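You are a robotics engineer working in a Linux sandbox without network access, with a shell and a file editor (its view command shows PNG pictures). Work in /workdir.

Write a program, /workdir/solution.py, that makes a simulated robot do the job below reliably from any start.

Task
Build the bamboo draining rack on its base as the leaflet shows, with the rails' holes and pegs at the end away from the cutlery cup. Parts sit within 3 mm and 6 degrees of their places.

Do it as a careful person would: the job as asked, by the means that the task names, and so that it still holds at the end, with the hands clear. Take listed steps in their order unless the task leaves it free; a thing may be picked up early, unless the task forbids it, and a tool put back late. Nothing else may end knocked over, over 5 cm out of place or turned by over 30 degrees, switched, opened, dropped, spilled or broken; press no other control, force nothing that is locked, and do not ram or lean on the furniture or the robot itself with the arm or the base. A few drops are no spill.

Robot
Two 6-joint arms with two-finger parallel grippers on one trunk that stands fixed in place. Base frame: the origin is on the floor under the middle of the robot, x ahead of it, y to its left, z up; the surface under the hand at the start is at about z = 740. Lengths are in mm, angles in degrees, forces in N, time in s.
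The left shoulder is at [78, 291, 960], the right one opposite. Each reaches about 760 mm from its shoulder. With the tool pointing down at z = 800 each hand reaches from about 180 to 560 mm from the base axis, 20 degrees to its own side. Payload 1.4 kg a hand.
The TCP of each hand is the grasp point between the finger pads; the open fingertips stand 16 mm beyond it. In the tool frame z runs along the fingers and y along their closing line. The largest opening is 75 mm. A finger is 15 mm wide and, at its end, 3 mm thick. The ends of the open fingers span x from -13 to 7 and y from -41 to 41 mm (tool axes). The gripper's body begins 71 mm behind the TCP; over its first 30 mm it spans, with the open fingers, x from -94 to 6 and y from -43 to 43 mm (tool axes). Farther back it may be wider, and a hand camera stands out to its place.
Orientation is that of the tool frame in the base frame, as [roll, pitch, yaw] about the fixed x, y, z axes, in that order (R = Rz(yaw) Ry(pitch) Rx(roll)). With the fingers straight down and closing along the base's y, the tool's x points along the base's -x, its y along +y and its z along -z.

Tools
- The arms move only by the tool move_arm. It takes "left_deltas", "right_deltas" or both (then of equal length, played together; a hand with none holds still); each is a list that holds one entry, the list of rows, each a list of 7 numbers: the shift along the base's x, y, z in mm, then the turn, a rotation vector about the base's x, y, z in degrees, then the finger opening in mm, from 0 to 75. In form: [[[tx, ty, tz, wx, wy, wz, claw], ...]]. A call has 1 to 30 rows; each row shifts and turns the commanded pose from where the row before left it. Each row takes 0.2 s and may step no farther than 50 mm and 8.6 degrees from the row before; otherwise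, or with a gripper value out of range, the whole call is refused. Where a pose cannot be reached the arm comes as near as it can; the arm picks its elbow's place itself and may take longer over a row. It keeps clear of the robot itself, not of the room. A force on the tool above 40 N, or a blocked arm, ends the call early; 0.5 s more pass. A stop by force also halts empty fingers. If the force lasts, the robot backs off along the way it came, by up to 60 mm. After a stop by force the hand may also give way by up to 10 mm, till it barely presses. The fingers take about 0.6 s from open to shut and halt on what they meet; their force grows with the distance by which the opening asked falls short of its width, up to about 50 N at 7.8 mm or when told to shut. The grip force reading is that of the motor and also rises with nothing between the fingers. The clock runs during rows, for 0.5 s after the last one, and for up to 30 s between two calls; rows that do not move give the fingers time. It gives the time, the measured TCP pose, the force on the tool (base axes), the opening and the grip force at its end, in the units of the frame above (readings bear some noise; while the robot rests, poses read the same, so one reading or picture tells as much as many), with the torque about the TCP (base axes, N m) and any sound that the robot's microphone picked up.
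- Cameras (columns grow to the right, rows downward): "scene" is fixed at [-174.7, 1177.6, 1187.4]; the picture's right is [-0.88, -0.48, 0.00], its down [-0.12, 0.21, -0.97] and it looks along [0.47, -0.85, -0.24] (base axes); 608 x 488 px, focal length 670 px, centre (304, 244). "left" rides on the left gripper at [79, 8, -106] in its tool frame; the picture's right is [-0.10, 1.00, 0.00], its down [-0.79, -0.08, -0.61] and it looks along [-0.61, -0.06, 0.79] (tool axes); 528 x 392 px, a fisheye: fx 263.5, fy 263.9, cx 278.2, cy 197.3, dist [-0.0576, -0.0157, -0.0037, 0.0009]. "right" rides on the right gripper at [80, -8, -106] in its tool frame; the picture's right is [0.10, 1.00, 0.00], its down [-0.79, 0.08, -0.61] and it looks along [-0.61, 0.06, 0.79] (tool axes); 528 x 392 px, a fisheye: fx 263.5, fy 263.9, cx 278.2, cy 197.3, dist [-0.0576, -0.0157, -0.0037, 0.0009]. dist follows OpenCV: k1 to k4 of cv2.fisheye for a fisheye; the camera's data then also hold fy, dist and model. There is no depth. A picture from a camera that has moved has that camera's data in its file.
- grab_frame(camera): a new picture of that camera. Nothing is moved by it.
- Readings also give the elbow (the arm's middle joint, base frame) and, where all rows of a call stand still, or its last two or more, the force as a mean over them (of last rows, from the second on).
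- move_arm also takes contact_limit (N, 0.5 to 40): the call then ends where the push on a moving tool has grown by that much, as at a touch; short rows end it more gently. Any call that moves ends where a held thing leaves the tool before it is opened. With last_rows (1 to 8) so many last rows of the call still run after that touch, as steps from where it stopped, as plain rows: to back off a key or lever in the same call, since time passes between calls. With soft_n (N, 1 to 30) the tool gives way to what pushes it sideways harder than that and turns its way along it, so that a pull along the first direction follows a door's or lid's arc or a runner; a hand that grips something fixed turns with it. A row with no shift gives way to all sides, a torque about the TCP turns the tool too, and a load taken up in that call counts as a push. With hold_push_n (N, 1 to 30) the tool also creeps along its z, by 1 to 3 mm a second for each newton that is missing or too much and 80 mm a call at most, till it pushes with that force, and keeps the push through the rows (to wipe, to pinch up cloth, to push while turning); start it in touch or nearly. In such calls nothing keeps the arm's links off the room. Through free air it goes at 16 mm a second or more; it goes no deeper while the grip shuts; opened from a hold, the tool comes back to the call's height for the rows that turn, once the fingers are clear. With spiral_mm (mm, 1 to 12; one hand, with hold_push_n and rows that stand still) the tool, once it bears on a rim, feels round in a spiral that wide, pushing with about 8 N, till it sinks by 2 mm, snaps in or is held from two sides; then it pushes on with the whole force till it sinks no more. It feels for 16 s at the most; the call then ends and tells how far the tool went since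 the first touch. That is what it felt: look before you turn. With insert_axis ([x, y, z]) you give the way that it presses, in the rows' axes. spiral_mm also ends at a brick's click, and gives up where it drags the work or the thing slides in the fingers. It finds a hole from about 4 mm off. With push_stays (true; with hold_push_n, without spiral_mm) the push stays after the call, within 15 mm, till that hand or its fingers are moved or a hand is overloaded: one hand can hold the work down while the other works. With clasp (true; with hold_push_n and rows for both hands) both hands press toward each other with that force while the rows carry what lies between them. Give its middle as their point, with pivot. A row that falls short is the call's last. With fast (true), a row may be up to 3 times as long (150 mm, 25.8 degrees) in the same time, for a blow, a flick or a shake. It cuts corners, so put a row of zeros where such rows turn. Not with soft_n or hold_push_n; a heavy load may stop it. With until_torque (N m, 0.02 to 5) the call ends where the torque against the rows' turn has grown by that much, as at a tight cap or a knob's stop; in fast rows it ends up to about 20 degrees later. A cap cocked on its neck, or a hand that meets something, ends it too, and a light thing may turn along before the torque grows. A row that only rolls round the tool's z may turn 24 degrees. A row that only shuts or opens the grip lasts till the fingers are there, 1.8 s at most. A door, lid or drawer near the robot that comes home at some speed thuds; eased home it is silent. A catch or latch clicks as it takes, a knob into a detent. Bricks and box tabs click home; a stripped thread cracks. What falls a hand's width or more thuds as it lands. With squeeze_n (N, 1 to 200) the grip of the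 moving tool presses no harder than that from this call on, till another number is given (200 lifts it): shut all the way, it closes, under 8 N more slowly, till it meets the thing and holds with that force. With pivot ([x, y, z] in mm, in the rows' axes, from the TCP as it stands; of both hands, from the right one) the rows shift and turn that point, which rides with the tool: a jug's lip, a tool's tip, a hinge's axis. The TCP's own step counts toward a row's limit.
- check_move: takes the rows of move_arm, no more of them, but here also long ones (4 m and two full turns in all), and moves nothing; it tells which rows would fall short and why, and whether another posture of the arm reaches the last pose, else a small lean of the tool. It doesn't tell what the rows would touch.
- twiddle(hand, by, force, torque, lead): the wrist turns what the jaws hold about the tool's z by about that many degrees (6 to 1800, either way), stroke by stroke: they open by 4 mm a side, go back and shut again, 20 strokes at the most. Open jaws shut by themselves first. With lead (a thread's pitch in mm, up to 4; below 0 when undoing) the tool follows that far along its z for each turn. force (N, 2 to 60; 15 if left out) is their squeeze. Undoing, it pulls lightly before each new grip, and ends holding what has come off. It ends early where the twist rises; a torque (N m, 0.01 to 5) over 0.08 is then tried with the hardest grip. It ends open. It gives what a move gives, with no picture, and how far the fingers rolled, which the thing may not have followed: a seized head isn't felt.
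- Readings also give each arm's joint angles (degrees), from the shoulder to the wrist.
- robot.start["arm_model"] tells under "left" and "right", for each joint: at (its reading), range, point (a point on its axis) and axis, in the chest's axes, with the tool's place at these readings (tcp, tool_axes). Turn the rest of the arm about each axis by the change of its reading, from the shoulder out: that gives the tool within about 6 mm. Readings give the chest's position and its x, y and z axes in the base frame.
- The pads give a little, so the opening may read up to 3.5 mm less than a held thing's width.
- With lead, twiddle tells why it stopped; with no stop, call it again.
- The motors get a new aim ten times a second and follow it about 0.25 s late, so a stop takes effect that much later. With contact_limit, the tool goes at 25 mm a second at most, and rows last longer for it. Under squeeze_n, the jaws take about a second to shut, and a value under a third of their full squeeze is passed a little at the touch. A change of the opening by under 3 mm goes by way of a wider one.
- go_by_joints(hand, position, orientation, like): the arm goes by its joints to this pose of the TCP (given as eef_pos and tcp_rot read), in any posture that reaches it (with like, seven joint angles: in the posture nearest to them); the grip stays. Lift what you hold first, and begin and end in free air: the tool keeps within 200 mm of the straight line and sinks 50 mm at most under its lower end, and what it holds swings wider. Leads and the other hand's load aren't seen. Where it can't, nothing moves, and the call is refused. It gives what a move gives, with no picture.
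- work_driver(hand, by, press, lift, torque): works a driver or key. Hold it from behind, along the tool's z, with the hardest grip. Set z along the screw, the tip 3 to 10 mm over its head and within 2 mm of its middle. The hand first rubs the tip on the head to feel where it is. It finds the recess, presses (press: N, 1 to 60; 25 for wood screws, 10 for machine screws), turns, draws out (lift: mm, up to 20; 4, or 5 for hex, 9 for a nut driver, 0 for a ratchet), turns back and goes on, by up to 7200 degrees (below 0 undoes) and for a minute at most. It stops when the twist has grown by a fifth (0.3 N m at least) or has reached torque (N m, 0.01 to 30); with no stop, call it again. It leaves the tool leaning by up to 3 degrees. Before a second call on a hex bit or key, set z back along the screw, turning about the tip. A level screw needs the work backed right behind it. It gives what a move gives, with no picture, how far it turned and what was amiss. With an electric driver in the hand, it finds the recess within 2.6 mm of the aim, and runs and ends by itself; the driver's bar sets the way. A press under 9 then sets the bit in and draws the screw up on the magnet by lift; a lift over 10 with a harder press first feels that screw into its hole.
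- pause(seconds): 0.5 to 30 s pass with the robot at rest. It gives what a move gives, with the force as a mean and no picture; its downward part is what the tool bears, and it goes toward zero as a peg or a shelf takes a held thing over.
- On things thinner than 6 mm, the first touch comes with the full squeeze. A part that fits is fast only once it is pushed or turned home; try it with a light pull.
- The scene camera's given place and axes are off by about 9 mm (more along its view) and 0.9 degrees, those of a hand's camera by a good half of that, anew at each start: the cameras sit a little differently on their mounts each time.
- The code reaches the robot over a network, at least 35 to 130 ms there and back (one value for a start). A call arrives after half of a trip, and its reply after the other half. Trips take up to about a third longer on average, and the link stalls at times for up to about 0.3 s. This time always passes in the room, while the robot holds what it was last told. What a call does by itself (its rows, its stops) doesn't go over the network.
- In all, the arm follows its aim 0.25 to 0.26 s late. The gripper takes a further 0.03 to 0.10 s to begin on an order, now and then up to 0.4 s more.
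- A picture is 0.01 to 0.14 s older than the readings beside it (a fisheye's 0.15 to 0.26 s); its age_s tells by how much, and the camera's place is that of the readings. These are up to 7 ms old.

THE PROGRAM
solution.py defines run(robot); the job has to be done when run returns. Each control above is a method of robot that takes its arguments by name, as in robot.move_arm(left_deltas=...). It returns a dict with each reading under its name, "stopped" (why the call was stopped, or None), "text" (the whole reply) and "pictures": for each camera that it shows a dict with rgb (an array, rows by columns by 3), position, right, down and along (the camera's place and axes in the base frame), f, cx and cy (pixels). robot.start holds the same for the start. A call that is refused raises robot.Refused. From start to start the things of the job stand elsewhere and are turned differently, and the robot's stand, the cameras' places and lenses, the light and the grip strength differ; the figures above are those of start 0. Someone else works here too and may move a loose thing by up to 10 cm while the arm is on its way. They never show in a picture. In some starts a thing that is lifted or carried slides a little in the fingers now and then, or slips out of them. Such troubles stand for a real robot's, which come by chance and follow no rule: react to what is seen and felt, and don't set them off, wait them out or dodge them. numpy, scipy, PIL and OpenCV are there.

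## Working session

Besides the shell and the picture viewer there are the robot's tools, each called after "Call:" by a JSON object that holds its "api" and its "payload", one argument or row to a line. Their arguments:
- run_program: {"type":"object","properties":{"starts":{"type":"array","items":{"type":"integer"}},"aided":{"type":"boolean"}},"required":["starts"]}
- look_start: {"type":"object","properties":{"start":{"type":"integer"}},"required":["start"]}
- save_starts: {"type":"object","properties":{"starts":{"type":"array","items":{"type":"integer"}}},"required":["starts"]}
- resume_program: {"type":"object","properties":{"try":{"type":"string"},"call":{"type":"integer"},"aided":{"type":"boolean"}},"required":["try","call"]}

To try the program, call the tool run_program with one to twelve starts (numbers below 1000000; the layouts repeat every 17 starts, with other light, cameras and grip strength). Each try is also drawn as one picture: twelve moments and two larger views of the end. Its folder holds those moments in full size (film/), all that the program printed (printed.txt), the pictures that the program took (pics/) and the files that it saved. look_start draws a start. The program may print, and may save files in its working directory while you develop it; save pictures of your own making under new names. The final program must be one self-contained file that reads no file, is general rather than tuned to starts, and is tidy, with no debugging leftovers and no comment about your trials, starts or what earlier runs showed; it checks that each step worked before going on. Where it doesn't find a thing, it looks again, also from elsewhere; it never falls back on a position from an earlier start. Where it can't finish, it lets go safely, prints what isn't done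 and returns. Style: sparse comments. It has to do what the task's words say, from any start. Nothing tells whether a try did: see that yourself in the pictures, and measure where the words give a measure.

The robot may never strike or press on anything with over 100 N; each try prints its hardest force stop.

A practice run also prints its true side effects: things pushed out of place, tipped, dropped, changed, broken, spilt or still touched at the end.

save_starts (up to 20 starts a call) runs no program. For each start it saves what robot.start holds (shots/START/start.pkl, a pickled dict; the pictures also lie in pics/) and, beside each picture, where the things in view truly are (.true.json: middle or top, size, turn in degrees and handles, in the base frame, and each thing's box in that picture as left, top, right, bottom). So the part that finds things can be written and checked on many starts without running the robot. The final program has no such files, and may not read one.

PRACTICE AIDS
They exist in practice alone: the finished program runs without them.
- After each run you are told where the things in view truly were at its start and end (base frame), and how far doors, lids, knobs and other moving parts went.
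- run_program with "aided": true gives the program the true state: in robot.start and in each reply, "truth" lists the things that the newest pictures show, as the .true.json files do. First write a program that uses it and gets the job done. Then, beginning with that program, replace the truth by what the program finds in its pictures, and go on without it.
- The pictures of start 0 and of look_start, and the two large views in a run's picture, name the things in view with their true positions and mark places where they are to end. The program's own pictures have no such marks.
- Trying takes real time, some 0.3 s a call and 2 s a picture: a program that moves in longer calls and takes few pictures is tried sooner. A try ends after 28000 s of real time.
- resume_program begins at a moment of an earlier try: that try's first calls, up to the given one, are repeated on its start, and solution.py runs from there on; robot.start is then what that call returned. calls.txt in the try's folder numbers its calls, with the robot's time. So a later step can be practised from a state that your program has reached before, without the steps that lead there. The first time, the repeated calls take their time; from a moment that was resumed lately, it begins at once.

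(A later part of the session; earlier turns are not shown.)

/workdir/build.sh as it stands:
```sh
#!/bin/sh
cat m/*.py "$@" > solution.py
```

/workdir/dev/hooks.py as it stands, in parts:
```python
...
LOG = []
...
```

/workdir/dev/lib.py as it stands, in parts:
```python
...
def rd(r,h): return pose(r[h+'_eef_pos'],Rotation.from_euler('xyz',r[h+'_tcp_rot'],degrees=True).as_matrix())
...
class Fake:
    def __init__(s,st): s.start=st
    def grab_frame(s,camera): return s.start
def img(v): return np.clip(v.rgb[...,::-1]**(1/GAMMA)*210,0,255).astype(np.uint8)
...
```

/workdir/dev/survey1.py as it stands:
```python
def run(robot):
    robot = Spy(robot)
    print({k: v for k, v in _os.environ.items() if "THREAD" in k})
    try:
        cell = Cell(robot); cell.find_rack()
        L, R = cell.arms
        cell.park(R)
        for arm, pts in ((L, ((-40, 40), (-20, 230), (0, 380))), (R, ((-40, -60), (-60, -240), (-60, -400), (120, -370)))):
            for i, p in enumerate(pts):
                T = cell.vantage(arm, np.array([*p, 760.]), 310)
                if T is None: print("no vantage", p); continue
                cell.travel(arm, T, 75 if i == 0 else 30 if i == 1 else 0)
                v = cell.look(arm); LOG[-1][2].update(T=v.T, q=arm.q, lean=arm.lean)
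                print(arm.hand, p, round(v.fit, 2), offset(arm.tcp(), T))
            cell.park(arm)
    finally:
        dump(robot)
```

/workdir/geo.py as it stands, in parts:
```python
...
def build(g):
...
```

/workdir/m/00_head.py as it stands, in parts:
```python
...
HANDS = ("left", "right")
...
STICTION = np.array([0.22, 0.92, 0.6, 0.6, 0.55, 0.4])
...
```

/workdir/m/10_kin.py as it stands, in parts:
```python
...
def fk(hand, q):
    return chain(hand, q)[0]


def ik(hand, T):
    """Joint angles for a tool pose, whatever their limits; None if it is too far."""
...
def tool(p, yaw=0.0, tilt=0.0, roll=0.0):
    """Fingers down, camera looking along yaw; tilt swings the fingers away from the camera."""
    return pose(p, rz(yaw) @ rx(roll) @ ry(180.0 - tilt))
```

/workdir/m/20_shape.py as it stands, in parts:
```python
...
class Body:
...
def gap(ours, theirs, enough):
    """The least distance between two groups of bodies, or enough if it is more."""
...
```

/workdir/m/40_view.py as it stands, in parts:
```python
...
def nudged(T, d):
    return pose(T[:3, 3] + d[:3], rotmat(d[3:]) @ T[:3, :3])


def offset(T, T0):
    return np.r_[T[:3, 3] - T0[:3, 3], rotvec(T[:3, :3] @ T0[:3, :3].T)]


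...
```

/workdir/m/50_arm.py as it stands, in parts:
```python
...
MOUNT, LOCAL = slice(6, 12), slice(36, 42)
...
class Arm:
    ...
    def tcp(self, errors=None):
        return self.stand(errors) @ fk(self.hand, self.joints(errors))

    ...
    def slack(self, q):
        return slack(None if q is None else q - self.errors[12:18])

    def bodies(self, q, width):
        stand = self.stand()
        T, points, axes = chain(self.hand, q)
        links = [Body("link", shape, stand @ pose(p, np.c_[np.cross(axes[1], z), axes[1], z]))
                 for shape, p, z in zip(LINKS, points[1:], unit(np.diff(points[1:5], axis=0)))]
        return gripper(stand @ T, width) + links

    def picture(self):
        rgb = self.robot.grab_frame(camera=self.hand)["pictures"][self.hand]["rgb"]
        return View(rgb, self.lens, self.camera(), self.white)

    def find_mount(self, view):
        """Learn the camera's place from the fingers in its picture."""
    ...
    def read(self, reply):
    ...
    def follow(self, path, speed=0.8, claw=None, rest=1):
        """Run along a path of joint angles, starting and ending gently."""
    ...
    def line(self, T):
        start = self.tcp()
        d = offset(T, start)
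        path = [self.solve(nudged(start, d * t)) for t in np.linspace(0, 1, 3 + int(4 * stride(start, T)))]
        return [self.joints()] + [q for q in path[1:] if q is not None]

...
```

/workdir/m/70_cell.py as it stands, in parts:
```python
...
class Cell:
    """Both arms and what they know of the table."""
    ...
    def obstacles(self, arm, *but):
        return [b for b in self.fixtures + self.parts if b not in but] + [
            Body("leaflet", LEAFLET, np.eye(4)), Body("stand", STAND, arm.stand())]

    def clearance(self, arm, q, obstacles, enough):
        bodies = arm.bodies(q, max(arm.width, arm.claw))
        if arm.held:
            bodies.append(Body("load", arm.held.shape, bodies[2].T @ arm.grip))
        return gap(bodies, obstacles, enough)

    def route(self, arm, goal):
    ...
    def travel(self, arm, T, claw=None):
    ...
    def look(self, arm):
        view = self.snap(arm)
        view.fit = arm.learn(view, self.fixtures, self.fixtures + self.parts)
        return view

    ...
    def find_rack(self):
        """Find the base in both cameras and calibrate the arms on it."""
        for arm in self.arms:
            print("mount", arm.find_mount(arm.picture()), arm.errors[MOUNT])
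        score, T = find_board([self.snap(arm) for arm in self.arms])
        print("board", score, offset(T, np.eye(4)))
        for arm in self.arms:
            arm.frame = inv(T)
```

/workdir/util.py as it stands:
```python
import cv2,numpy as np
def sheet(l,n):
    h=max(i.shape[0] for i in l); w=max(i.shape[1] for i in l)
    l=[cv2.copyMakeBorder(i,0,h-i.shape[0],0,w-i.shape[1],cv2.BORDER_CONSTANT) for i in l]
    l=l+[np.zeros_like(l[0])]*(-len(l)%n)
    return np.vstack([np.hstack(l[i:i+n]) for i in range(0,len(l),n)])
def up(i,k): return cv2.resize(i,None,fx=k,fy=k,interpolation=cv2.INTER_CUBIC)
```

Call:
{"api": "run_program", "payload": {
  "starts": [1,2,3,4,5,6,7,8,9,10,11,12],
  "aided": true
}}

```text
start 1: the program crashed; ended at 1 s after 4 calls; force stops 0; side effects: none; picture: runs/006_start1/film.png
truly, at the start (base frame, mm): bamboo end piece middle [284.0, 39.0, 774.0], turned 65.0 degrees; drilled bamboo rail middle [404.0, 225.0, 768.0], turned 0.0 degrees; brown peg middle [469.0, -190.0, 794.0], turned 90.0 degrees; brown peg middle [524.0, -190.0, 794.0], turned 90.0 degrees; brown peg middle [469.0, -240.0, 794.0], turned 90.0 degrees; bamboo end piece middle [517.0, -385.0, 770.0], turned -35.0 degrees; drilled bamboo rail middle [435.0, 360.0, 768.0], turned -3.0 degrees; brown peg middle [524.0, -240.0, 794.0], turned 90.0 degrees; brown peg middle [469.0, -290.0, 794.0], turned 90.0 degrees; brown peg middle [524.0, -290.0, 794.0], turned 90.0 degrees; cutlery cup middle [314.0, -310.0, 794.0], turned -90.0 degrees; cup divider middle [389.0, -310.0, 804.0], turned -90.0 degrees; rack base middle [424.0, 15.0, 760.0], turned -90.0 degrees; white parts board middle [404.0, 15.0, 755.0], turned -90.0 degrees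; rack leaflet middle [692.0, 100.0, 873.0], turned -94.0 degrees
truly, at the end (base frame, mm): bamboo end piece middle [284.0, 39.0, 774.0], turned 65.0 degrees; drilled bamboo rail middle [404.0, 225.0, 768.0], turned 0.0 degrees; brown peg middle [469.0, -190.0, 794.0], turned 90.0 degrees; brown peg middle [524.0, -190.0, 794.0], turned 90.0 degrees; brown peg middle [469.0, -240.0, 794.0], turned 90.0 degrees; bamboo end piece middle [517.0, -385.0, 770.0], turned -35.0 degrees; drilled bamboo rail middle [435.0, 360.0, 768.0], turned -3.0 degrees; brown peg middle [524.0, -240.0, 794.0], turned 90.0 degrees; brown peg middle [469.0, -290.0, 794.0], turned 90.0 degrees; brown peg middle [524.0, -290.0, 794.0], turned 90.0 degrees; cutlery cup middle [314.0, -310.0, 794.0], turned -90.0 degrees; cup divider middle [389.0, -310.0, 804.0], turned -90.0 degrees; rack base middle [424.0, 15.0, 760.0], turned -90.0 degrees; white parts board middle [404.0, 15.0, 755.0], turned -90.0 degrees; rack leaflet middle [692.0, 100.0, 873.0], turned -94.0 degrees
{'OPENBLAS_NUM_THREADS': '1', 'OMP_NUM_THREADS': '1'}
mount 0.7136475155217056 [-6.29  6.66  7.24  0.15 -0.09 -0.02]
mount 0.5452413881923992 [-0.69 -3.71  2.91 -0.13  0.12 -0.02]
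board 0.15897973 [416.  20.   0.   0.   0.  -3.]
cpu 1 s, sim 0 s, calls 4
Traceback (most recent call last):
  File "solution.py", line 884, in run
    cell.park(R)
    ~~~~~~~~~^^^
  File "solution.py", line 817, in park
    self.travel(arm, T)
    ~~~~~~~~~~~^^^^^^^^
  File "solution.py", line 808, in travel
    raise Trouble("no free way for the %s arm" % arm.hand)
<run_path>.Trouble: no free way for the right arm

start 2: the program crashed; ended at 1 s after 4 calls; force stops 0; side effects: none; picture: runs/006_start2/film.png
truly, at the start (base frame, mm): bamboo end piece middle [371.0, -395.0, 762.0], turned -12.0 degrees; drilled bamboo rail middle [454.0, 225.0, 768.0], turned 0.0 degrees; brown peg middle [519.0, -190.0, 794.0], turned 90.0 degrees; brown peg middle [574.0, -190.0, 794.0], turned 90.0 degrees; brown peg middle [519.0, -240.0, 794.0], turned 90.0 degrees; bamboo end piece middle [277.0, -239.0, 762.0], turned -96.0 degrees; drilled bamboo rail middle [454.0, 300.0, 768.0], turned 0.0 degrees; brown peg middle [574.0, -240.0, 794.0], turned 90.0 degrees; brown peg middle [519.0, -290.0, 794.0], turned 90.0 degrees; brown peg middle [574.0, -290.0, 794.0], turned 90.0 degrees; cutlery cup middle [364.0, -310.0, 794.0], turned -90.0 degrees; cup divider middle [439.0, -310.0, 804.0], turned -90.0 degrees; white parts board middle [454.0, 15.0, 755.0], turned -90.0 degrees; rack base middle [474.0, 15.0, 760.0], turned -90.0 degrees
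truly, at the end (base frame, mm): bamboo end piece middle [371.0, -395.0, 762.0], turned -12.0 degrees; drilled bamboo rail middle [454.0, 225.0, 768.0], turned 0.0 degrees; brown peg middle [519.0, -190.0, 794.0], turned 90.0 degrees; brown peg middle [574.0, -190.0, 794.0], turned 90.0 degrees; brown peg middle [519.0, -240.0, 794.0], turned 90.0 degrees; bamboo end piece middle [277.0, -239.0, 762.0], turned -96.0 degrees; drilled bamboo rail middle [454.0, 300.0, 768.0], turned 0.0 degrees; brown peg middle [574.0, -240.0, 794.0], turned 90.0 degrees; brown peg middle [519.0, -290.0, 794.0], turned 90.0 degrees; brown peg middle [574.0, -290.0, 794.0], turned 90.0 degrees; cutlery cup middle [364.0, -310.0, 794.0], turned -90.0 degrees; cup divider middle [439.0, -310.0, 804.0], turned -90.0 degrees; white parts board middle [454.0, 15.0, 755.0], turned -90.0 degrees; rack base middle [474.0, 15.0, 760.0], turned -90.0 degrees
{'OPENBLAS_NUM_THREADS': '1', 'OMP_NUM_THREADS': '1'}
mount 0.7600410587227578 [-8.9   4.06  1.71 -0.08 -0.09  0.23]
mount 0.7279236541447844 [-1.55  1.21  0.34 -0.39  0.06 -0.14]
board 0.20673189 [480.  12.   0.   0.   0.   3.]
cpu 1 s, sim 0 s, calls 4
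Traceback (most recent call last):
  File "solution.py", line 884, in run
    cell.park(R)
    ~~~~~~~~~^^^
  File "solution.py", line 817, in park
    self.travel(arm, T)
    ~~~~~~~~~~~^^^^^^^^
  File "solution.py", line 808, in travel
    raise Trouble("no free way for the %s arm" % arm.hand)
<run_path>.Trouble: no free way for the right arm

start 3: the program crashed; ended at 1 s after 4 calls; force stops 0; side effects: none; picture: runs/006_start3/film.png
truly, at the start (base frame, mm): bamboo end piece middle [297.0, -116.0, 774.0], turned -74.0 degrees; drilled bamboo rail middle [404.0, 275.0, 768.0], turned 0.0 degrees; brown peg middle [469.0, -140.0, 794.0], turned 90.0 degrees; brown peg middle [524.0, -140.0, 794.0], turned 90.0 degrees; brown peg middle [469.0, -190.0, 794.0], turned 90.0 degrees; bamboo end piece middle [497.0, -345.0, 746.0], turned -163.0 degrees; drilled bamboo rail middle [366.0, 348.0, 768.0], turned 171.0 degrees; brown peg middle [524.0, -190.0, 794.0], turned 90.0 degrees; brown peg middle [469.0, -240.0, 794.0], turned 90.0 degrees; brown peg middle [524.0, -240.0, 794.0], turned 90.0 degrees; cutlery cup middle [314.0, -260.0, 794.0], turned -90.0 degrees; cup divider middle [389.0, -260.0, 804.0], turned -90.0 degrees; rack base middle [424.0, 65.0, 760.0], turned -90.0 degrees; white parts board middle [404.0, 65.0, 755.0], turned -90.0 degrees
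truly, at the end (base frame, mm): bamboo end piece middle [297.0, -116.0, 774.0], turned -74.0 degrees; drilled bamboo rail middle [404.0, 275.0, 768.0], turned 0.0 degrees; brown peg middle [469.0, -140.0, 794.0], turned 90.0 degrees; brown peg middle [524.0, -140.0, 794.0], turned 90.0 degrees; brown peg middle [469.0, -190.0, 794.0], turned 90.0 degrees; bamboo end piece middle [497.0, -345.0, 746.0], turned -163.0 degrees; drilled bamboo rail middle [366.0, 348.0, 768.0], turned 171.0 degrees; brown peg middle [524.0, -190.0, 794.0], turned 90.0 degrees; brown peg middle [469.0, -240.0, 794.0], turned 90.0 degrees; brown peg middle [524.0, -240.0, 794.0], turned 90.0 degrees; cutlery cup middle [314.0, -260.0, 794.0], turned -90.0 degrees; cup divider middle [389.0, -260.0, 804.0], turned -90.0 degrees; rack base middle [424.0, 65.0, 760.0], turned -90.0 degrees; white parts board middle [404.0, 65.0, 755.0], turned -90.0 degrees
{'OPENBLAS_NUM_THREADS': '1', 'OMP_NUM_THREADS': '1'}
mount 0.7594691741293302 [ 7.03  0.5   1.99 -0.01  0.1   0.12]
mount 0.6711122772808702 [-3.37 -1.33 -2.25 -0.   -0.11 -0.03]
board 0.10027985 [424.  52.   0.   0.   0.  -6.]
cpu 1 s, sim 0 s, calls 4
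Traceback (most recent call last):
  File "solution.py", line 884, in run
    cell.park(R)
    ~~~~~~~~~^^^
  File "solution.py", line 817, in park
    self.travel(arm, T)
    ~~~~~~~~~~~^^^^^^^^
  File "solution.py", line 808, in travel
    raise Trouble("no free way for the %s arm" % arm.hand)
<run_path>.Trouble: no free way for the right arm

start 4: the program crashed; ended at 1 s after 4 calls; force stops 0; side effects: none; picture: runs/006_start4/film.png
truly, at the start (base frame, mm): bamboo end piece middle [339.0, -35.0, 774.0], turned 180.0 degrees; drilled bamboo rail middle [404.0, 375.0, 768.0], turned 0.0 degrees; brown peg middle [469.0, -40.0, 794.0], turned 90.0 degrees; brown peg middle [524.0, -40.0, 794.0], turned 90.0 degrees; brown peg middle [469.0, -90.0, 794.0], turned 90.0 degrees; bamboo end piece middle [268.0, 233.0, 774.0], turned -82.0 degrees; drilled bamboo rail middle [455.0, 456.0, 768.0], turned 168.0 degrees; brown peg middle [524.0, -90.0, 794.0], turned 90.0 degrees; brown peg middle [469.0, -140.0, 794.0], turned 90.0 degrees; brown peg middle [524.0, -140.0, 794.0], turned 90.0 degrees; cutlery cup middle [314.0, -160.0, 794.0], turned -90.0 degrees; cup divider middle [389.0, -160.0, 804.0], turned -90.0 degrees; rack base middle [424.0, 165.0, 760.0], turned -90.0 degrees; white parts board middle [404.0, 165.0, 755.0], turned -90.0 degrees; rack leaflet middle [704.0, 130.0, 873.0], turned -84.0 degrees
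truly, at the end (base frame, mm): bamboo end piece middle [339.0, -35.0, 774.0], turned 180.0 degrees; drilled bamboo rail middle [404.0, 375.0, 768.0], turned 0.0 degrees; brown peg middle [469.0, -40.0, 794.0], turned 90.0 degrees; brown peg middle [524.0, -40.0, 794.0], turned 90.0 degrees; brown peg middle [469.0, -90.0, 794.0], turned 90.0 degrees; bamboo end piece middle [268.0, 233.0, 774.0], turned -82.0 degrees; drilled bamboo rail middle [455.0, 456.0, 768.0], turned 168.0 degrees; brown peg middle [524.0, -90.0, 794.0], turned 90.0 degrees; brown peg middle [469.0, -140.0, 794.0], turned 90.0 degrees; brown peg middle [524.0, -140.0, 794.0], turned 90.0 degrees; cutlery cup middle [314.0, -160.0, 794.0], turned -90.0 degrees; cup divider middle [389.0, -160.0, 804.0], turned -90.0 degrees; rack base middle [424.0, 165.0, 760.0], turned -90.0 degrees; white parts board middle [404.0, 165.0, 755.0], turned -90.0 degrees; rack leaflet middle [704.0, 130.0, 873.0], turned -84.0 degrees
{'OPENBLAS_NUM_THREADS': '1', 'OMP_NUM_THREADS': '1'}
mount 0.6698961486336507 [ 4.44  0.3  -8.83 -0.22 -0.1   0.26]
mount 0.5756150067592644 [ 4.3   5.57  0.14 -0.04 -0.08 -0.18]
board 0.16573492 [440. 164.   0.   0.   0.  -3.]
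cpu 1 s, sim 0 s, calls 4
Traceback (most recent call last):
  File "solution.py", line 884, in run
    cell.park(R)
    ~~~~~~~~~^^^
  File "solution.py", line 817, in park
    self.travel(arm, T)
    ~~~~~~~~~~~^^^^^^^^
  File "solution.py", line 808, in travel
    raise Trouble("no free way for the %s arm" % arm.hand)
<run_path>.Trouble: no free way for the right arm

start 5: the program crashed; ended at 1 s after 4 calls; force stops 0; side effects: none; picture: runs/006_start5/film.png
truly, at the start (base frame, mm): bamboo end piece middle [446.0, -221.0, 774.0], turned 5.0 degrees; drilled bamboo rail middle [354.0, 325.0, 768.0], turned 0.0 degrees; brown peg middle [419.0, -90.0, 794.0], turned 90.0 degrees; brown peg middle [474.0, -90.0, 794.0], turned 90.0 degrees; brown peg middle [419.0, -140.0, 794.0], turned 90.0 degrees; bamboo end piece middle [289.0, -140.0, 774.0], turned 180.0 degrees; drilled bamboo rail middle [385.0, 406.0, 768.0], turned 171.0 degrees; brown peg middle [474.0, -140.0, 794.0], turned 90.0 degrees; brown peg middle [419.0, -190.0, 794.0], turned 90.0 degrees; brown peg middle [474.0, -190.0, 794.0], turned 90.0 degrees; cutlery cup middle [264.0, -210.0, 794.0], turned -90.0 degrees; cup divider middle [339.0, -210.0, 804.0], turned -90.0 degrees; rack base middle [374.0, 115.0, 760.0], turned -90.0 degrees; white parts board middle [354.0, 115.0, 755.0], turned -90.0 degrees; rack leaflet middle [663.0, 112.0, 873.0], turned -80.0 degrees
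truly, at the end (base frame, mm): bamboo end piece middle [446.0, -221.0, 774.0], turned 5.0 degrees; drilled bamboo rail middle [354.0, 325.0, 768.0], turned 0.0 degrees; brown peg middle [419.0, -90.0, 794.0], turned 90.0 degrees; brown peg middle [474.0, -90.0, 794.0], turned 90.0 degrees; brown peg middle [419.0, -140.0, 794.0], turned 90.0 degrees; bamboo end piece middle [289.0, -140.0, 774.0], turned 180.0 degrees; drilled bamboo rail middle [385.0, 406.0, 768.0], turned 171.0 degrees; brown peg middle [474.0, -140.0, 794.0], turned 90.0 degrees; brown peg middle [419.0, -190.0, 794.0], turned 90.0 degrees; brown peg middle [474.0, -190.0, 794.0], turned 90.0 degrees; cutlery cup middle [264.0, -210.0, 794.0], turned -90.0 degrees; cup divider middle [339.0, -210.0, 804.0], turned -90.0 degrees; rack base middle [374.0, 115.0, 760.0], turned -90.0 degrees; white parts board middle [354.0, 115.0, 755.0], turned -90.0 degrees; rack leaflet middle [663.0, 112.0, 873.0], turned -80.0 degrees
{'OPENBLAS_NUM_THREADS': '1', 'OMP_NUM_THREADS': '1'}
mount 0.7209844534379383 [ 5.93  4.62  9.23  0.43  0.05 -0.1 ]
mount 0.6269898462115362 [ 6.5  -3.35 -4.45 -0.    0.01 -0.03]
board 0.14896342 [384. 124.   0.   0.   0.   3.]
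cpu 1 s, sim 0 s, calls 4
Traceback (most recent call last):
  File "solution.py", line 884, in run
    cell.park(R)
    ~~~~~~~~~^^^
  File "solution.py", line 817, in park
    self.travel(arm, T)
    ~~~~~~~~~~~^^^^^^^^
  File "solution.py", line 808, in travel
    raise Trouble("no free way for the %s arm" % arm.hand)
<run_path>.Trouble: no free way for the right arm

start 6: the program crashed; ended at 1 s after 4 calls; force stops 0; side effects: none; picture: runs/006_start6/film.png
truly, at the start (base frame, mm): bamboo end piece middle [301.0, -178.0, 774.0], turned 99.0 degrees; drilled bamboo rail middle [404.0, 175.0, 768.0], turned 0.0 degrees; brown peg middle [469.0, -240.0, 794.0], turned 90.0 degrees; brown peg middle [524.0, -240.0, 794.0], turned 90.0 degrees; brown peg middle [469.0, -290.0, 794.0], turned 90.0 degrees; bamboo end piece middle [432.0, -281.0, 774.0], turned -86.0 degrees; drilled bamboo rail middle [418.0, 270.0, 768.0], turned -176.0 degrees; brown peg middle [524.0, -290.0, 794.0], turned 90.0 degrees; brown peg middle [469.0, -340.0, 794.0], turned 90.0 degrees; brown peg middle [524.0, -340.0, 794.0], turned 90.0 degrees; cutlery cup middle [314.0, -360.0, 794.0], turned -90.0 degrees; cup divider middle [389.0, -360.0, 804.0], turned -90.0 degrees; rack base middle [424.0, -35.0, 760.0], turned -90.0 degrees; white parts board middle [404.0, -35.0, 755.0], turned -90.0 degrees
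truly, at the end (base frame, mm): bamboo end piece middle [301.0, -178.0, 774.0], turned 99.0 degrees; drilled bamboo rail middle [404.0, 175.0, 768.0], turned 0.0 degrees; brown peg middle [469.0, -240.0, 794.0], turned 90.0 degrees; brown peg middle [524.0, -240.0, 794.0], turned 90.0 degrees; brown peg middle [469.0, -290.0, 794.0], turned 90.0 degrees; bamboo end piece middle [432.0, -281.0, 774.0], turned -86.0 degrees; drilled bamboo rail middle [418.0, 270.0, 768.0], turned -176.0 degrees; brown peg middle [524.0, -290.0, 794.0], turned 90.0 degrees; brown peg middle [469.0, -340.0, 794.0], turned 90.0 degrees; brown peg middle [524.0, -340.0, 794.0], turned 90.0 degrees; cutlery cup middle [314.0, -360.0, 794.0], turned -90.0 degrees; cup divider middle [389.0, -360.0, 804.0], turned -90.0 degrees; rack base middle [424.0, -35.0, 760.0], turned -90.0 degrees; white parts board middle [404.0, -35.0, 755.0], turned -90.0 degrees
{'OPENBLAS_NUM_THREADS': '1', 'OMP_NUM_THREADS': '1'}
mount 0.7344431062195278 [-2.83  1.61  3.36 -0.14 -0.    0.21]
mount 0.7150918562506066 [-3.37  4.23  7.34 -0.53 -0.15 -0.  ]
board 0.14290705 [424. -28.   0.   0.   0.   3.]
cpu 1 s, sim 0 s, calls 4
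Traceback (most recent call last):
  File "solution.py", line 884, in run
    cell.park(R)
    ~~~~~~~~~^^^
  File "solution.py", line 817, in park
    self.travel(arm, T)
    ~~~~~~~~~~~^^^^^^^^
  File "solution.py", line 808, in travel
    raise Trouble("no free way for the %s arm" % arm.hand)
<run_path>.Trouble: no free way for the right arm

start 7: the program crashed; ended at 1 s after 4 calls; force stops 0; side effects: none; picture: runs/006_start7/film.png
truly, at the start (base frame, mm): bamboo end piece middle [538.0, -307.0, 746.0], turned 95.0 degrees; drilled bamboo rail middle [354.0, 275.0, 768.0], turned 0.0 degrees; brown peg middle [419.0, -140.0, 794.0], turned 90.0 degrees; brown peg middle [474.0, -140.0, 794.0], turned 90.0 degrees; brown peg middle [419.0, -190.0, 794.0], turned 90.0 degrees; bamboo end piece middle [274.0, -150.0, 774.0], turned 13.0 degrees; drilled bamboo rail middle [321.0, 427.0, 768.0], turned 56.0 degrees; brown peg middle [474.0, -190.0, 794.0], turned 90.0 degrees; brown peg middle [419.0, -240.0, 794.0], turned 90.0 degrees; brown peg middle [474.0, -240.0, 794.0], turned 90.0 degrees; cutlery cup middle [244.0, -267.0, 794.0], turned -169.0 degrees; cup divider middle [339.0, -260.0, 804.0], turned -90.0 degrees; rack base middle [374.0, 65.0, 760.0], turned -90.0 degrees; white parts board middle [354.0, 65.0, 755.0], turned -90.0 degrees; rack leaflet middle [637.0, 32.0, 873.0], turned -91.0 degrees
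truly, at the end (base frame, mm): bamboo end piece middle [538.0, -307.0, 746.0], turned 95.0 degrees; drilled bamboo rail middle [354.0, 275.0, 768.0], turned 0.0 degrees; brown peg middle [419.0, -140.0, 794.0], turned 90.0 degrees; brown peg middle [474.0, -140.0, 794.0], turned 90.0 degrees; brown peg middle [419.0, -190.0, 794.0], turned 90.0 degrees; bamboo end piece middle [274.0, -150.0, 774.0], turned 13.0 degrees; drilled bamboo rail middle [321.0, 427.0, 768.0], turned 56.0 degrees; brown peg middle [474.0, -190.0, 794.0], turned 90.0 degrees; brown peg middle [419.0, -240.0, 794.0], turned 90.0 degrees; brown peg middle [474.0, -240.0, 794.0], turned 90.0 degrees; cutlery cup middle [244.0, -267.0, 794.0], turned -169.0 degrees; cup divider middle [339.0, -260.0, 804.0], turned -90.0 degrees; rack base middle [374.0, 65.0, 760.0], turned -90.0 degrees; white parts board middle [354.0, 65.0, 755.0], turned -90.0 degrees; rack leaflet middle [637.0, 32.0, 873.0], turned -91.0 degrees
{'OPENBLAS_NUM_THREADS': '1', 'OMP_NUM_THREADS': '1'}
mount 0.6347178238734974 [-0.92 -2.6  -1.23 -0.09  0.02  0.13]
mount 0.718836726891018 [-2.37 -4.36  8.62 -0.19 -0.13  0.03]
board 0.18867925 [376.  60.   0.   0.   0.  -3.]
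cpu 1 s, sim 0 s, calls 4
Traceback (most recent call last):
  File "solution.py", line 884, in run
    cell.park(R)
    ~~~~~~~~~^^^
  File "solution.py", line 817, in park
    self.travel(arm, T)
    ~~~~~~~~~~~^^^^^^^^
  File "solution.py", line 808, in travel
    raise Trouble("no free way for the %s arm" % arm.hand)
<run_path>.Trouble: no free way for the right arm

start 8: the program crashed; ended at 1 s after 4 calls; force stops 0; side effects: none; picture: runs/006_start8/film.png
truly, at the start (base frame, mm): bamboo end piece middle [639.0, -299.0, 770.0], turned 154.0 degrees; drilled bamboo rail middle [454.0, 275.0, 768.0], turned 0.0 degrees; brown peg middle [519.0, -140.0, 794.0], turned 90.0 degrees; brown peg middle [574.0, -140.0, 794.0], turned 90.0 degrees; brown peg middle [519.0, -190.0, 794.0], turned 90.0 degrees; bamboo end piece middle [331.0, -103.0, 774.0], turned 86.0 degrees; drilled bamboo rail middle [454.0, 350.0, 768.0], turned 0.0 degrees; brown peg middle [574.0, -190.0, 794.0], turned 90.0 degrees; brown peg middle [519.0, -240.0, 794.0], turned 90.0 degrees; brown peg middle [574.0, -240.0, 794.0], turned 90.0 degrees; cutlery cup middle [326.0, -268.0, 794.0], turned 129.0 degrees; cup divider middle [439.0, -260.0, 804.0], turned -90.0 degrees; rack base middle [474.0, 65.0, 760.0], turned -90.0 degrees; white parts board middle [454.0, 65.0, 755.0], turned -90.0 degrees
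truly, at the end (base frame, mm): bamboo end piece middle [639.0, -299.0, 770.0], turned 154.0 degrees; drilled bamboo rail middle [454.0, 275.0, 768.0], turned 0.0 degrees; brown peg middle [519.0, -140.0, 794.0], turned 90.0 degrees; brown peg middle [574.0, -140.0, 794.0], turned 90.0 degrees; brown peg middle [519.0, -190.0, 794.0], turned 90.0 degrees; bamboo end piece middle [331.0, -103.0, 774.0], turned 86.0 degrees; drilled bamboo rail middle [454.0, 350.0, 768.0], turned 0.0 degrees; brown peg middle [574.0, -190.0, 794.0], turned 90.0 degrees; brown peg middle [519.0, -240.0, 794.0], turned 90.0 degrees; brown peg middle [574.0, -240.0, 794.0], turned 90.0 degrees; cutlery cup middle [326.0, -268.0, 794.0], turned 129.0 degrees; cup divider middle [439.0, -260.0, 804.0], turned -90.0 degrees; rack base middle [474.0, 65.0, 760.0], turned -90.0 degrees; white parts board middle [454.0, 65.0, 755.0], turned -90.0 degrees
{'OPENBLAS_NUM_THREADS': '1', 'OMP_NUM_THREADS': '1'}
mount 0.7256085592995238 [ 2.08  3.68  2.17  0.19 -0.05 -0.13]
mount 0.748330252319655 [ -3.31 -12.87  -7.99   0.07   0.06  -0.14]
board 0.13289075 [504.  68.   0.   0.   0.   3.]
cpu 1 s, sim 0 s, calls 4
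Traceback (most recent call last):
  File "solution.py", line 884, in run
    cell.park(R)
    ~~~~~~~~~^^^
  File "solution.py", line 817, in park
    self.travel(arm, T)
    ~~~~~~~~~~~^^^^^^^^
  File "solution.py", line 808, in travel
    raise Trouble("no free way for the %s arm" % arm.hand)
<run_path>.Trouble: no free way for the right arm

start 9: the program crashed; ended at 1 s after 4 calls; force stops 0; side effects: none; picture: runs/006_start9/film.png
truly, at the start (base frame, mm): bamboo end piece middle [320.0, 18.0, 774.0], turned -120.0 degrees; drilled bamboo rail middle [454.0, 275.0, 768.0], turned 0.0 degrees; brown peg middle [519.0, -140.0, 794.0], turned 90.0 degrees; brown peg middle [574.0, -140.0, 794.0], turned 90.0 degrees; brown peg middle [519.0, -190.0, 794.0], turned 90.0 degrees; bamboo end piece middle [636.0, -289.0, 746.0], turned 98.0 degrees; drilled bamboo rail middle [437.0, 329.0, 768.0], turned 172.0 degrees; brown peg middle [574.0, -190.0, 794.0], turned 90.0 degrees; brown peg middle [519.0, -240.0, 794.0], turned 90.0 degrees; brown peg middle [574.0, -240.0, 794.0], turned 90.0 degrees; cutlery cup middle [364.0, -260.0, 794.0], turned -90.0 degrees; cup divider middle [439.0, -260.0, 804.0], turned -90.0 degrees; rack base middle [474.0, 65.0, 760.0], turned -90.0 degrees; white parts board middle [454.0, 65.0, 755.0], turned -90.0 degrees
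truly, at the end (base frame, mm): bamboo end piece middle [320.0, 18.0, 774.0], turned -120.0 degrees; drilled bamboo rail middle [454.0, 275.0, 768.0], turned 0.0 degrees; brown peg middle [519.0, -140.0, 794.0], turned 90.0 degrees; brown peg middle [574.0, -140.0, 794.0], turned 90.0 degrees; brown peg middle [519.0, -190.0, 794.0], turned 90.0 degrees; bamboo end piece middle [636.0, -289.0, 746.0], turned 98.0 degrees; drilled bamboo rail middle [437.0, 329.0, 768.0], turned 172.0 degrees; brown peg middle [574.0, -190.0, 794.0], turned 90.0 degrees; brown peg middle [519.0, -240.0, 794.0], turned 90.0 degrees; brown peg middle [574.0, -240.0, 794.0], turned 90.0 degrees; cutlery cup middle [364.0, -260.0, 794.0], turned -90.0 degrees; cup divider middle [439.0, -260.0, 804.0], turned -90.0 degrees; rack base middle [474.0, 65.0, 760.0], turned -90.0 degrees; white parts board middle [454.0, 65.0, 755.0], turned -90.0 degrees
{'OPENBLAS_NUM_THREADS': '1', 'OMP_NUM_THREADS': '1'}
mount 0.7793079476389614 [-1.86 -3.25  8.58 -0.74  0.34  0.28]
mount 0.6670655891498178 [-2.05 -2.28  2.75 -0.35  0.09  0.01]
board 0.125029 [472.  36.   0.   0.   0.   0.]
cpu 1 s, sim 0 s, calls 4
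Traceback (most recent call last):
  File "solution.py", line 884, in run
    cell.park(R)
    ~~~~~~~~~^^^
  File "solution.py", line 817, in park
    self.travel(arm, T)
    ~~~~~~~~~~~^^^^^^^^
  File "solution.py", line 808, in travel
    raise Trouble("no free way for the %s arm" % arm.hand)
<run_path>.Trouble: no free way for the right arm

start 10: the program crashed; ended at 1 s after 4 calls; force stops 0; side effects: none; picture: runs/006_start10/film.png
truly, at the start (base frame, mm): bamboo end piece middle [511.0, -308.0, 746.0], turned 26.0 degrees; drilled bamboo rail middle [404.0, 325.0, 768.0], turned 0.0 degrees; brown peg middle [469.0, -90.0, 794.0], turned 90.0 degrees; brown peg middle [524.0, -90.0, 794.0], turned 90.0 degrees; brown peg middle [469.0, -140.0, 794.0], turned 90.0 degrees; bamboo end piece middle [294.0, -81.0, 774.0], turned 23.0 degrees; drilled bamboo rail middle [425.0, 491.0, 768.0], turned -75.0 degrees; brown peg middle [524.0, -140.0, 794.0], turned 90.0 degrees; brown peg middle [469.0, -190.0, 794.0], turned 90.0 degrees; brown peg middle [524.0, -190.0, 794.0], turned 90.0 degrees; cutlery cup middle [314.0, -210.0, 794.0], turned -90.0 degrees; cup divider middle [389.0, -210.0, 804.0], turned -90.0 degrees; rack base middle [424.0, 115.0, 760.0], turned -90.0 degrees; white parts board middle [404.0, 115.0, 755.0], turned -90.0 degrees; rack leaflet middle [708.0, 97.0, 873.0], turned -81.0 degrees
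truly, at the end (base frame, mm): bamboo end piece middle [511.0, -308.0, 746.0], turned 26.0 degrees; drilled bamboo rail middle [404.0, 325.0, 768.0], turned 0.0 degrees; brown peg middle [469.0, -90.0, 794.0], turned 90.0 degrees; brown peg middle [524.0, -90.0, 794.0], turned 90.0 degrees; brown peg middle [469.0, -140.0, 794.0], turned 90.0 degrees; bamboo end piece middle [294.0, -81.0, 774.0], turned 23.0 degrees; drilled bamboo rail middle [425.0, 491.0, 768.0], turned -75.0 degrees; brown peg middle [524.0, -140.0, 794.0], turned 90.0 degrees; brown peg middle [469.0, -190.0, 794.0], turned 90.0 degrees; brown peg middle [524.0, -190.0, 794.0], turned 90.0 degrees; cutlery cup middle [314.0, -210.0, 794.0], turned -90.0 degrees; cup divider middle [389.0, -210.0, 804.0], turned -90.0 degrees; rack base middle [424.0, 115.0, 760.0], turned -90.0 degrees; white parts board middle [404.0, 115.0, 755.0], turned -90.0 degrees; rack leaflet middle [708.0, 97.0, 873.0], turned -81.0 degrees
{'OPENBLAS_NUM_THREADS': '1', 'OMP_NUM_THREADS': '1'}
mount 0.6999608748608418 [-1.27  1.52 -2.24 -0.33 -0.08  0.33]
mount 0.5774832078665143 [ 5.97  0.23 -6.57 -0.38 -0.06  0.21]
board 0.20475192 [432. 108.   0.   0.   0.   3.]
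cpu 1 s, sim 0 s, calls 4
Traceback (most recent call last):
  File "solution.py", line 884, in run
    cell.park(R)
    ~~~~~~~~~^^^
  File "solution.py", line 817, in park
    self.travel(arm, T)
    ~~~~~~~~~~~^^^^^^^^
  File "solution.py", line 808, in travel
    raise Trouble("no free way for the %s arm" % arm.hand)
<run_path>.Trouble: no free way for the right arm

start 11: the program crashed; ended at 1 s after 4 calls; force stops 0; side effects: none; picture: runs/006_start11/film.png
truly, at the start (base frame, mm): bamboo end piece middle [238.0, -12.0, 762.0], turned 92.0 degrees; drilled bamboo rail middle [404.0, 275.0, 768.0], turned 0.0 degrees; brown peg middle [469.0, -140.0, 794.0], turned 90.0 degrees; brown peg middle [524.0, -140.0, 794.0], turned 90.0 degrees; brown peg middle [469.0, -190.0, 794.0], turned 90.0 degrees; bamboo end piece middle [370.0, -355.0, 762.0], turned 177.0 degrees; drilled bamboo rail middle [383.0, 447.0, 767.0], turned 55.0 degrees; brown peg middle [524.0, -190.0, 794.0], turned 90.0 degrees; brown peg middle [469.0, -240.0, 794.0], turned 90.0 degrees; brown peg middle [524.0, -240.0, 794.0], turned 90.0 degrees; cutlery cup middle [314.0, -260.0, 794.0], turned -90.0 degrees; cup divider middle [389.0, -260.0, 804.0], turned -90.0 degrees; rack base middle [424.0, 65.0, 760.0], turned -90.0 degrees; white parts board middle [404.0, 65.0, 755.0], turned -90.0 degrees; rack leaflet middle [689.0, 1.0, 873.0], turned -89.0 degrees
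truly, at the end (base frame, mm): bamboo end piece middle [238.0, -12.0, 762.0], turned 92.0 degrees; drilled bamboo rail middle [404.0, 275.0, 768.0], turned 0.0 degrees; brown peg middle [469.0, -140.0, 794.0], turned 90.0 degrees; brown peg middle [524.0, -140.0, 794.0], turned 90.0 degrees; brown peg middle [469.0, -190.0, 794.0], turned 90.0 degrees; bamboo end piece middle [370.0, -355.0, 762.0], turned 177.0 degrees; drilled bamboo rail middle [383.0, 447.0, 767.0], turned 55.0 degrees; brown peg middle [524.0, -190.0, 794.0], turned 90.0 degrees; brown peg middle [469.0, -240.0, 794.0], turned 90.0 degrees; brown peg middle [524.0, -240.0, 794.0], turned 90.0 degrees; cutlery cup middle [314.0, -260.0, 794.0], turned -90.0 degrees; cup divider middle [389.0, -260.0, 804.0], turned -90.0 degrees; rack base middle [424.0, 65.0, 760.0], turned -90.0 degrees; white parts board middle [404.0, 65.0, 755.0], turned -90.0 degrees; rack leaflet middle [689.0, 1.0, 873.0], turned -89.0 degrees
{'OPENBLAS_NUM_THREADS': '1', 'OMP_NUM_THREADS': '1'}
mount 0.724359398845652 [-1.49  3.05 -1.32 -0.07  0.13 -0.03]
mount 0.7266723368399942 [ 3.56  3.94 -5.87 -0.52 -0.06  0.07]
board 0.2543676 [432.  76.   0.   0.   0.   3.]
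cpu 1 s, sim 0 s, calls 4
Traceback (most recent call last):
  File "solution.py", line 884, in run
    cell.park(R)
    ~~~~~~~~~^^^
  File "solution.py", line 817, in park
    self.travel(arm, T)
    ~~~~~~~~~~~^^^^^^^^
  File "solution.py", line 808, in travel
    raise Trouble("no free way for the %s arm" % arm.hand)
<run_path>.Trouble: no free way for the right arm

start 12: the program crashed; ended at 1 s after 4 calls; force stops 0; side effects: none; picture: runs/006_start12/film.png
truly, at the start (base frame, mm): bamboo end piece middle [309.0, -331.0, 774.0], turned -97.0 degrees; drilled bamboo rail middle [454.0, 225.0, 768.0], turned 0.0 degrees; brown peg middle [519.0, -190.0, 794.0], turned 90.0 degrees; brown peg middle [574.0, -190.0, 794.0], turned 90.0 degrees; brown peg middle [519.0, -240.0, 794.0], turned 90.0 degrees; bamboo end piece middle [389.0, -240.0, 774.0], turned 180.0 degrees; drilled bamboo rail middle [493.0, 324.0, 768.0], turned 20.0 degrees; brown peg middle [574.0, -240.0, 794.0], turned 90.0 degrees; brown peg middle [519.0, -290.0, 794.0], turned 90.0 degrees; brown peg middle [574.0, -290.0, 794.0], turned 90.0 degrees; cutlery cup middle [364.0, -310.0, 794.0], turned -90.0 degrees; cup divider middle [439.0, -310.0, 804.0], turned -90.0 degrees; rack base middle [474.0, 15.0, 760.0], turned -90.0 degrees; white parts board middle [454.0, 15.0, 755.0], turned -90.0 degrees
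truly, at the end (base frame, mm): bamboo end piece middle [309.0, -331.0, 774.0], turned -97.0 degrees; drilled bamboo rail middle [454.0, 225.0, 768.0], turned 0.0 degrees; brown peg middle [519.0, -190.0, 794.0], turned 90.0 degrees; brown peg middle [574.0, -190.0, 794.0], turned 90.0 degrees; brown peg middle [519.0, -240.0, 794.0], turned 90.0 degrees; bamboo end piece middle [389.0, -240.0, 774.0], turned 180.0 degrees; drilled bamboo rail middle [493.0, 324.0, 768.0], turned 20.0 degrees; brown peg middle [574.0, -240.0, 794.0], turned 90.0 degrees; brown peg middle [519.0, -290.0, 794.0], turned 90.0 degrees; brown peg middle [574.0, -290.0, 794.0], turned 90.0 degrees; cutlery cup middle [364.0, -310.0, 794.0], turned -90.0 degrees; cup divider middle [439.0, -310.0, 804.0], turned -90.0 degrees; rack base middle [474.0, 15.0, 760.0], turned -90.0 degrees; white parts board middle [454.0, 15.0, 755.0], turned -90.0 degrees
{'OPENBLAS_NUM_THREADS': '1', 'OMP_NUM_THREADS': '1'}
mount 0.7475410643257301 [-0.77 -4.87 -6.76  0.09 -0.19  0.1 ]
mount 0.6948418532466493 [ 6.   -1.62 -5.27 -0.23  0.27 -0.09]
board 0.1348875 [472.  -4.   0.   0.   0.   0.]
cpu 1 s, sim 0 s, calls 4
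Traceback (most recent call last):
  File "solution.py", line 884, in run
    cell.park(R)
    ~~~~~~~~~^^^
  File "solution.py", line 817, in park
    self.travel(arm, T)
    ~~~~~~~~~~~^^^^^^^^
  File "solution.py", line 808, in travel
    raise Trouble("no free way for the %s arm" % arm.hand)
<run_path>.Trouble: no free way for the right arm
```

```bash
cd /workdir
cat > t6.py <<'E'
exec(open('dev/lib.py').read())
st=pickle.load(open(f'shots/1/start.pkl','rb'))
c=Cell(Fake(st)); c.find_rack(); a=c.arms[1]
q=ik('right',tool((290,-390,985),-20)); print(q,a.slack(q))
for b in a.bodies(q,75): print(b.kind,[(o.kind,round(gap([b],[o],40))) for o in c.obstacles(a) if gap([b],[o],40)<40])
E
python t6.py
```

```text
mount 0.7070656641418097 [-6.32  6.67  7.21  0.16 -0.07 -0.02]
mount 0.56684132352683 [-0.73 -3.63  3.3  -0.18  0.11  0.04]
board 0.17120895 [416.  20.   0.   0.   0.  -3.]
[-21.16   4.07  99.24  76.69  90.    -1.16] 11.31423462060799
finger []
finger []
palm []
camera []
link [('stand', -28)]
link []
link []
```

```bash
cd /workdir && python - <<'E'
s=open('m/70_cell.py').read()
s=s.replace('''        bodies = arm.bodies(q, max(arm.width, arm.claw))
        if arm.held:
            bodies.append(Body("load", arm.held.shape, bodies[2].T @ arm.grip))
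        return gap(bodies, obstacles, enough)
''','''        *hand, upper, fore, wrist = arm.bodies(q, max(arm.width, arm.claw))
        if arm.held:
            hand.append(Body("load", arm.held.shape, hand[2].T @ arm.grip))
        return gap(hand + [fore, wrist], obstacles, gap([upper], hand[2:], enough))
''')
s=s.replace('''print("mount", arm.find_mount(arm.picture()), arm.errors[MOUNT])''','arm.find_mount(arm.picture())').replace('''        print("board", score, offset(T, np.eye(4)))\n''','')
open('m/70_cell.py','w').write(s)
s=open('dev/survey1.py').read()
s=s.replace('''    print({k: v for k, v in _os.environ.items() if "THREAD" in k})\n''','').replace("print(arm.hand, p, round(v.fit, 2), offset(arm.tcp(), T))","print(round(v.fit, 2), end=' ')")
open('dev/survey1.py','w').write(s)
s=open('dev/lib.py').read()
s=s.replace('''    def __init__(s,st): s.start=st
''','''    Refused=ValueError
    def __init__(s,st): s.start=st; s.T={h:rd(st,h) for h in HANDS}; s.r=dict(st); s.q={h:ik(h,s.T[h]) for h in HANDS}
    def move_arm(s,**k):
        for h in HANDS:
            for r in k.get(h+'_deltas',[[]])[0]:
                assert np.linalg.norm(r[:3])<50 and np.linalg.norm(r[3:6])<8.6
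                s.T[h]=nudged(s.T[h],np.array(r[:6])); q=ik(h,s.T[h]); s.q[h]=np.clip(s.q[h],q-STICTION,q+STICTION); T=fk(h,s.q[h])
                s.r.update({h+'_eef_pos':T[:3,3],h+'_tcp_rot':Rotation.from_matrix(T[:3,:3]).as_euler('xyz',True),h+'_gripper_width':r[6],'stopped':None,'time':s.r['time']+.2})
        s.r['time']+=.6
        return dict(s.r)
''')
open('dev/lib.py','w').write(s)
E
cat > t6.py <<'E'
exec(open('dev/lib.py').read()); exec(open('dev/hooks.py').read()); exec(open('dev/survey1.py').read())
os.chdir('/tmp')
Cell.look=lambda s,a:type('o',(),dict(T=0,fit=0))
for s in range(17):
    try: run(Fake(pickle.load(open(f'/workdir/shots/{s}/start.pkl','rb'))))
    except Trouble as e: print(s,e)
E
python t6.py
```

```text
0 0 0 0 0 0 0 cpu 1 s, sim 23 s, calls 14
0 0 0 0 0 0 0 cpu 2 s, sim 21 s, calls 14
0 0 0 0 0 0 0 cpu 2 s, sim 22 s, calls 14
0 0 0 0 0 0 0 cpu 3 s, sim 22 s, calls 14
0 0 0 0 0 0 0 cpu 3 s, sim 23 s, calls 14
0 0 0 0 0 0 0 cpu 4 s, sim 23 s, calls 14
0 0 0 0 0 0 0 cpu 5 s, sim 21 s, calls 14
0 0 0 0 0 0 0 cpu 5 s, sim 22 s, calls 14
0 0 0 0 0 0 0 cpu 6 s, sim 23 s, calls 14
0 0 0 0 0 0 0 cpu 6 s, sim 21 s, calls 14
0 0 0 0 0 0 0 cpu 7 s, sim 22 s, calls 14
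0 0 0 0 0 0 0 cpu 8 s, sim 22 s, calls 14
0 0 0 0 0 0 0 cpu 8 s, sim 22 s, calls 14
0 0 0 0 0 0 0 cpu 9 s, sim 21 s, calls 14
0 0 0 0 0 0 0 cpu 9 s, sim 21 s, calls 14
0 0 0 0 0 0 0 cpu 10 s, sim 21 s, calls 14
0 0 0 0 0 0 0 cpu 11 s, sim 21 s, calls 14
```

```bash
cd /workdir && python - <<'E'
s=open('dev/survey1.py').read()
s=s.replace("    finally:",'''        arm = L
        cell.travel(arm, tool((0, 70, 820), -30, 0), 75)
        def note():
            v = cell.look(arm); LOG[-1][2].update(T=v.T, q=arm.q, lean=arm.lean, aim=arm.aim, probe=1)
        note()
        for s in [1] * 6 + [-1] * 12 + [1] * 12:
            q = ik(arm.hand, arm.aim) + s * STICTION * np.array([.6, .3, -.3, .3, .3, .3]); T = fk(arm.hand, q)
            r = robot.move_arm(left_deltas=[[[*map(float, offset(T, arm.aim)), 75], [0] * 6 + [75]]]); arm.aim = T; arm.read(r); note()
        arm.follow(arm.line(tool((-60, 40, 800), 0, 0)), claw=0); note()
        arm.follow(arm.line(tool((-60, 40, 776), 0, 0)), .3); note()
        for x in (-80, -100, -130):
            arm.follow(arm.line(tool((x, 40, 776), 0, 0)), .2); print(offset(arm.tcp(), tool((0, 0, 0))), robot.last["left_ft_force"]); arm.picture()
        arm.follow(arm.line(tool((-60, 40, 850), 0, 0)), .3)
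    finally:''')
open('dev/probe1.py','w').write(s)
E
./build.sh dev/hooks.py dev/probe1.py
```

```text
(no output)
```

Call:
{"api": "run_program", "payload": {
  "starts": [13],
  "aided": true
}}

```text
start 13: the program ran to its end; ended at 79 s after 94 calls; force stops 0; side effects: none; picture: runs/007_start13/film.png
truly, at the start (base frame, mm): bamboo end piece middle [278.0, -131.0, 774.0], turned 71.0 degrees; drilled bamboo rail middle [413.0, 233.0, 768.0], turned 163.0 degrees; brown peg middle [469.0, -190.0, 794.0], turned 90.0 degrees; brown peg middle [524.0, -190.0, 794.0], turned 90.0 degrees; brown peg middle [469.0, -240.0, 794.0], turned 90.0 degrees; bamboo end piece middle [621.0, -297.0, 762.0], turned -71.0 degrees; drilled bamboo rail middle [412.0, 359.0, 768.0], turned -6.0 degrees; brown peg middle [524.0, -240.0, 794.0], turned 90.0 degrees; brown peg middle [469.0, -290.0, 794.0], turned 90.0 degrees; brown peg middle [524.0, -290.0, 794.0], turned 90.0 degrees; cutlery cup middle [314.0, -310.0, 794.0], turned -90.0 degrees; cup divider middle [389.0, -310.0, 804.0], turned -90.0 degrees; rack base middle [424.0, 15.0, 760.0], turned -90.0 degrees; white parts board middle [404.0, 15.0, 755.0], turned -90.0 degrees; rack leaflet middle [683.0, 48.0, 873.0], turned -91.0 degrees
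truly, at the end (base frame, mm): bamboo end piece middle [278.0, -131.0, 774.0], turned 71.0 degrees; drilled bamboo rail middle [413.0, 233.0, 768.0], turned 163.0 degrees; brown peg middle [469.0, -190.0, 794.0], turned 90.0 degrees; brown peg middle [524.0, -190.0, 794.0], turned 90.0 degrees; brown peg middle [469.0, -240.0, 794.0], turned 90.0 degrees; bamboo end piece middle [621.0, -297.0, 762.0], turned -71.0 degrees; drilled bamboo rail middle [412.0, 359.0, 768.0], turned -6.0 degrees; brown peg middle [524.0, -240.0, 794.0], turned 90.0 degrees; brown peg middle [469.0, -290.0, 794.0], turned 90.0 degrees; brown peg middle [524.0, -290.0, 794.0], turned 90.0 degrees; cutlery cup middle [314.0, -310.0, 794.0], turned -90.0 degrees; cup divider middle [389.0, -310.0, 804.0], turned -90.0 degrees; rack base middle [398.0, 14.0, 760.0], turned -85.0 degrees; white parts board middle [404.0, 15.0, 755.0], turned -90.0 degrees; rack leaflet middle [683.0, 48.0, 873.0], turned -91.0 degrees
0.57 0.59 0.56 0.14 0.47 0.52 0.52 [-77.99  41.41 774.88   0.17  -0.     0.04] [5.2, -2.5, -2.4]
[-87.66  38.57 777.91  -0.9   -2.32   0.37] [6.5, -1.7, -1.9]
[-109.98   34.54  780.57   -1.7    -4.26    0.46] [6.9, -1.6, 0.0]
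cpu 4 s, sim 79 s, calls 94
```

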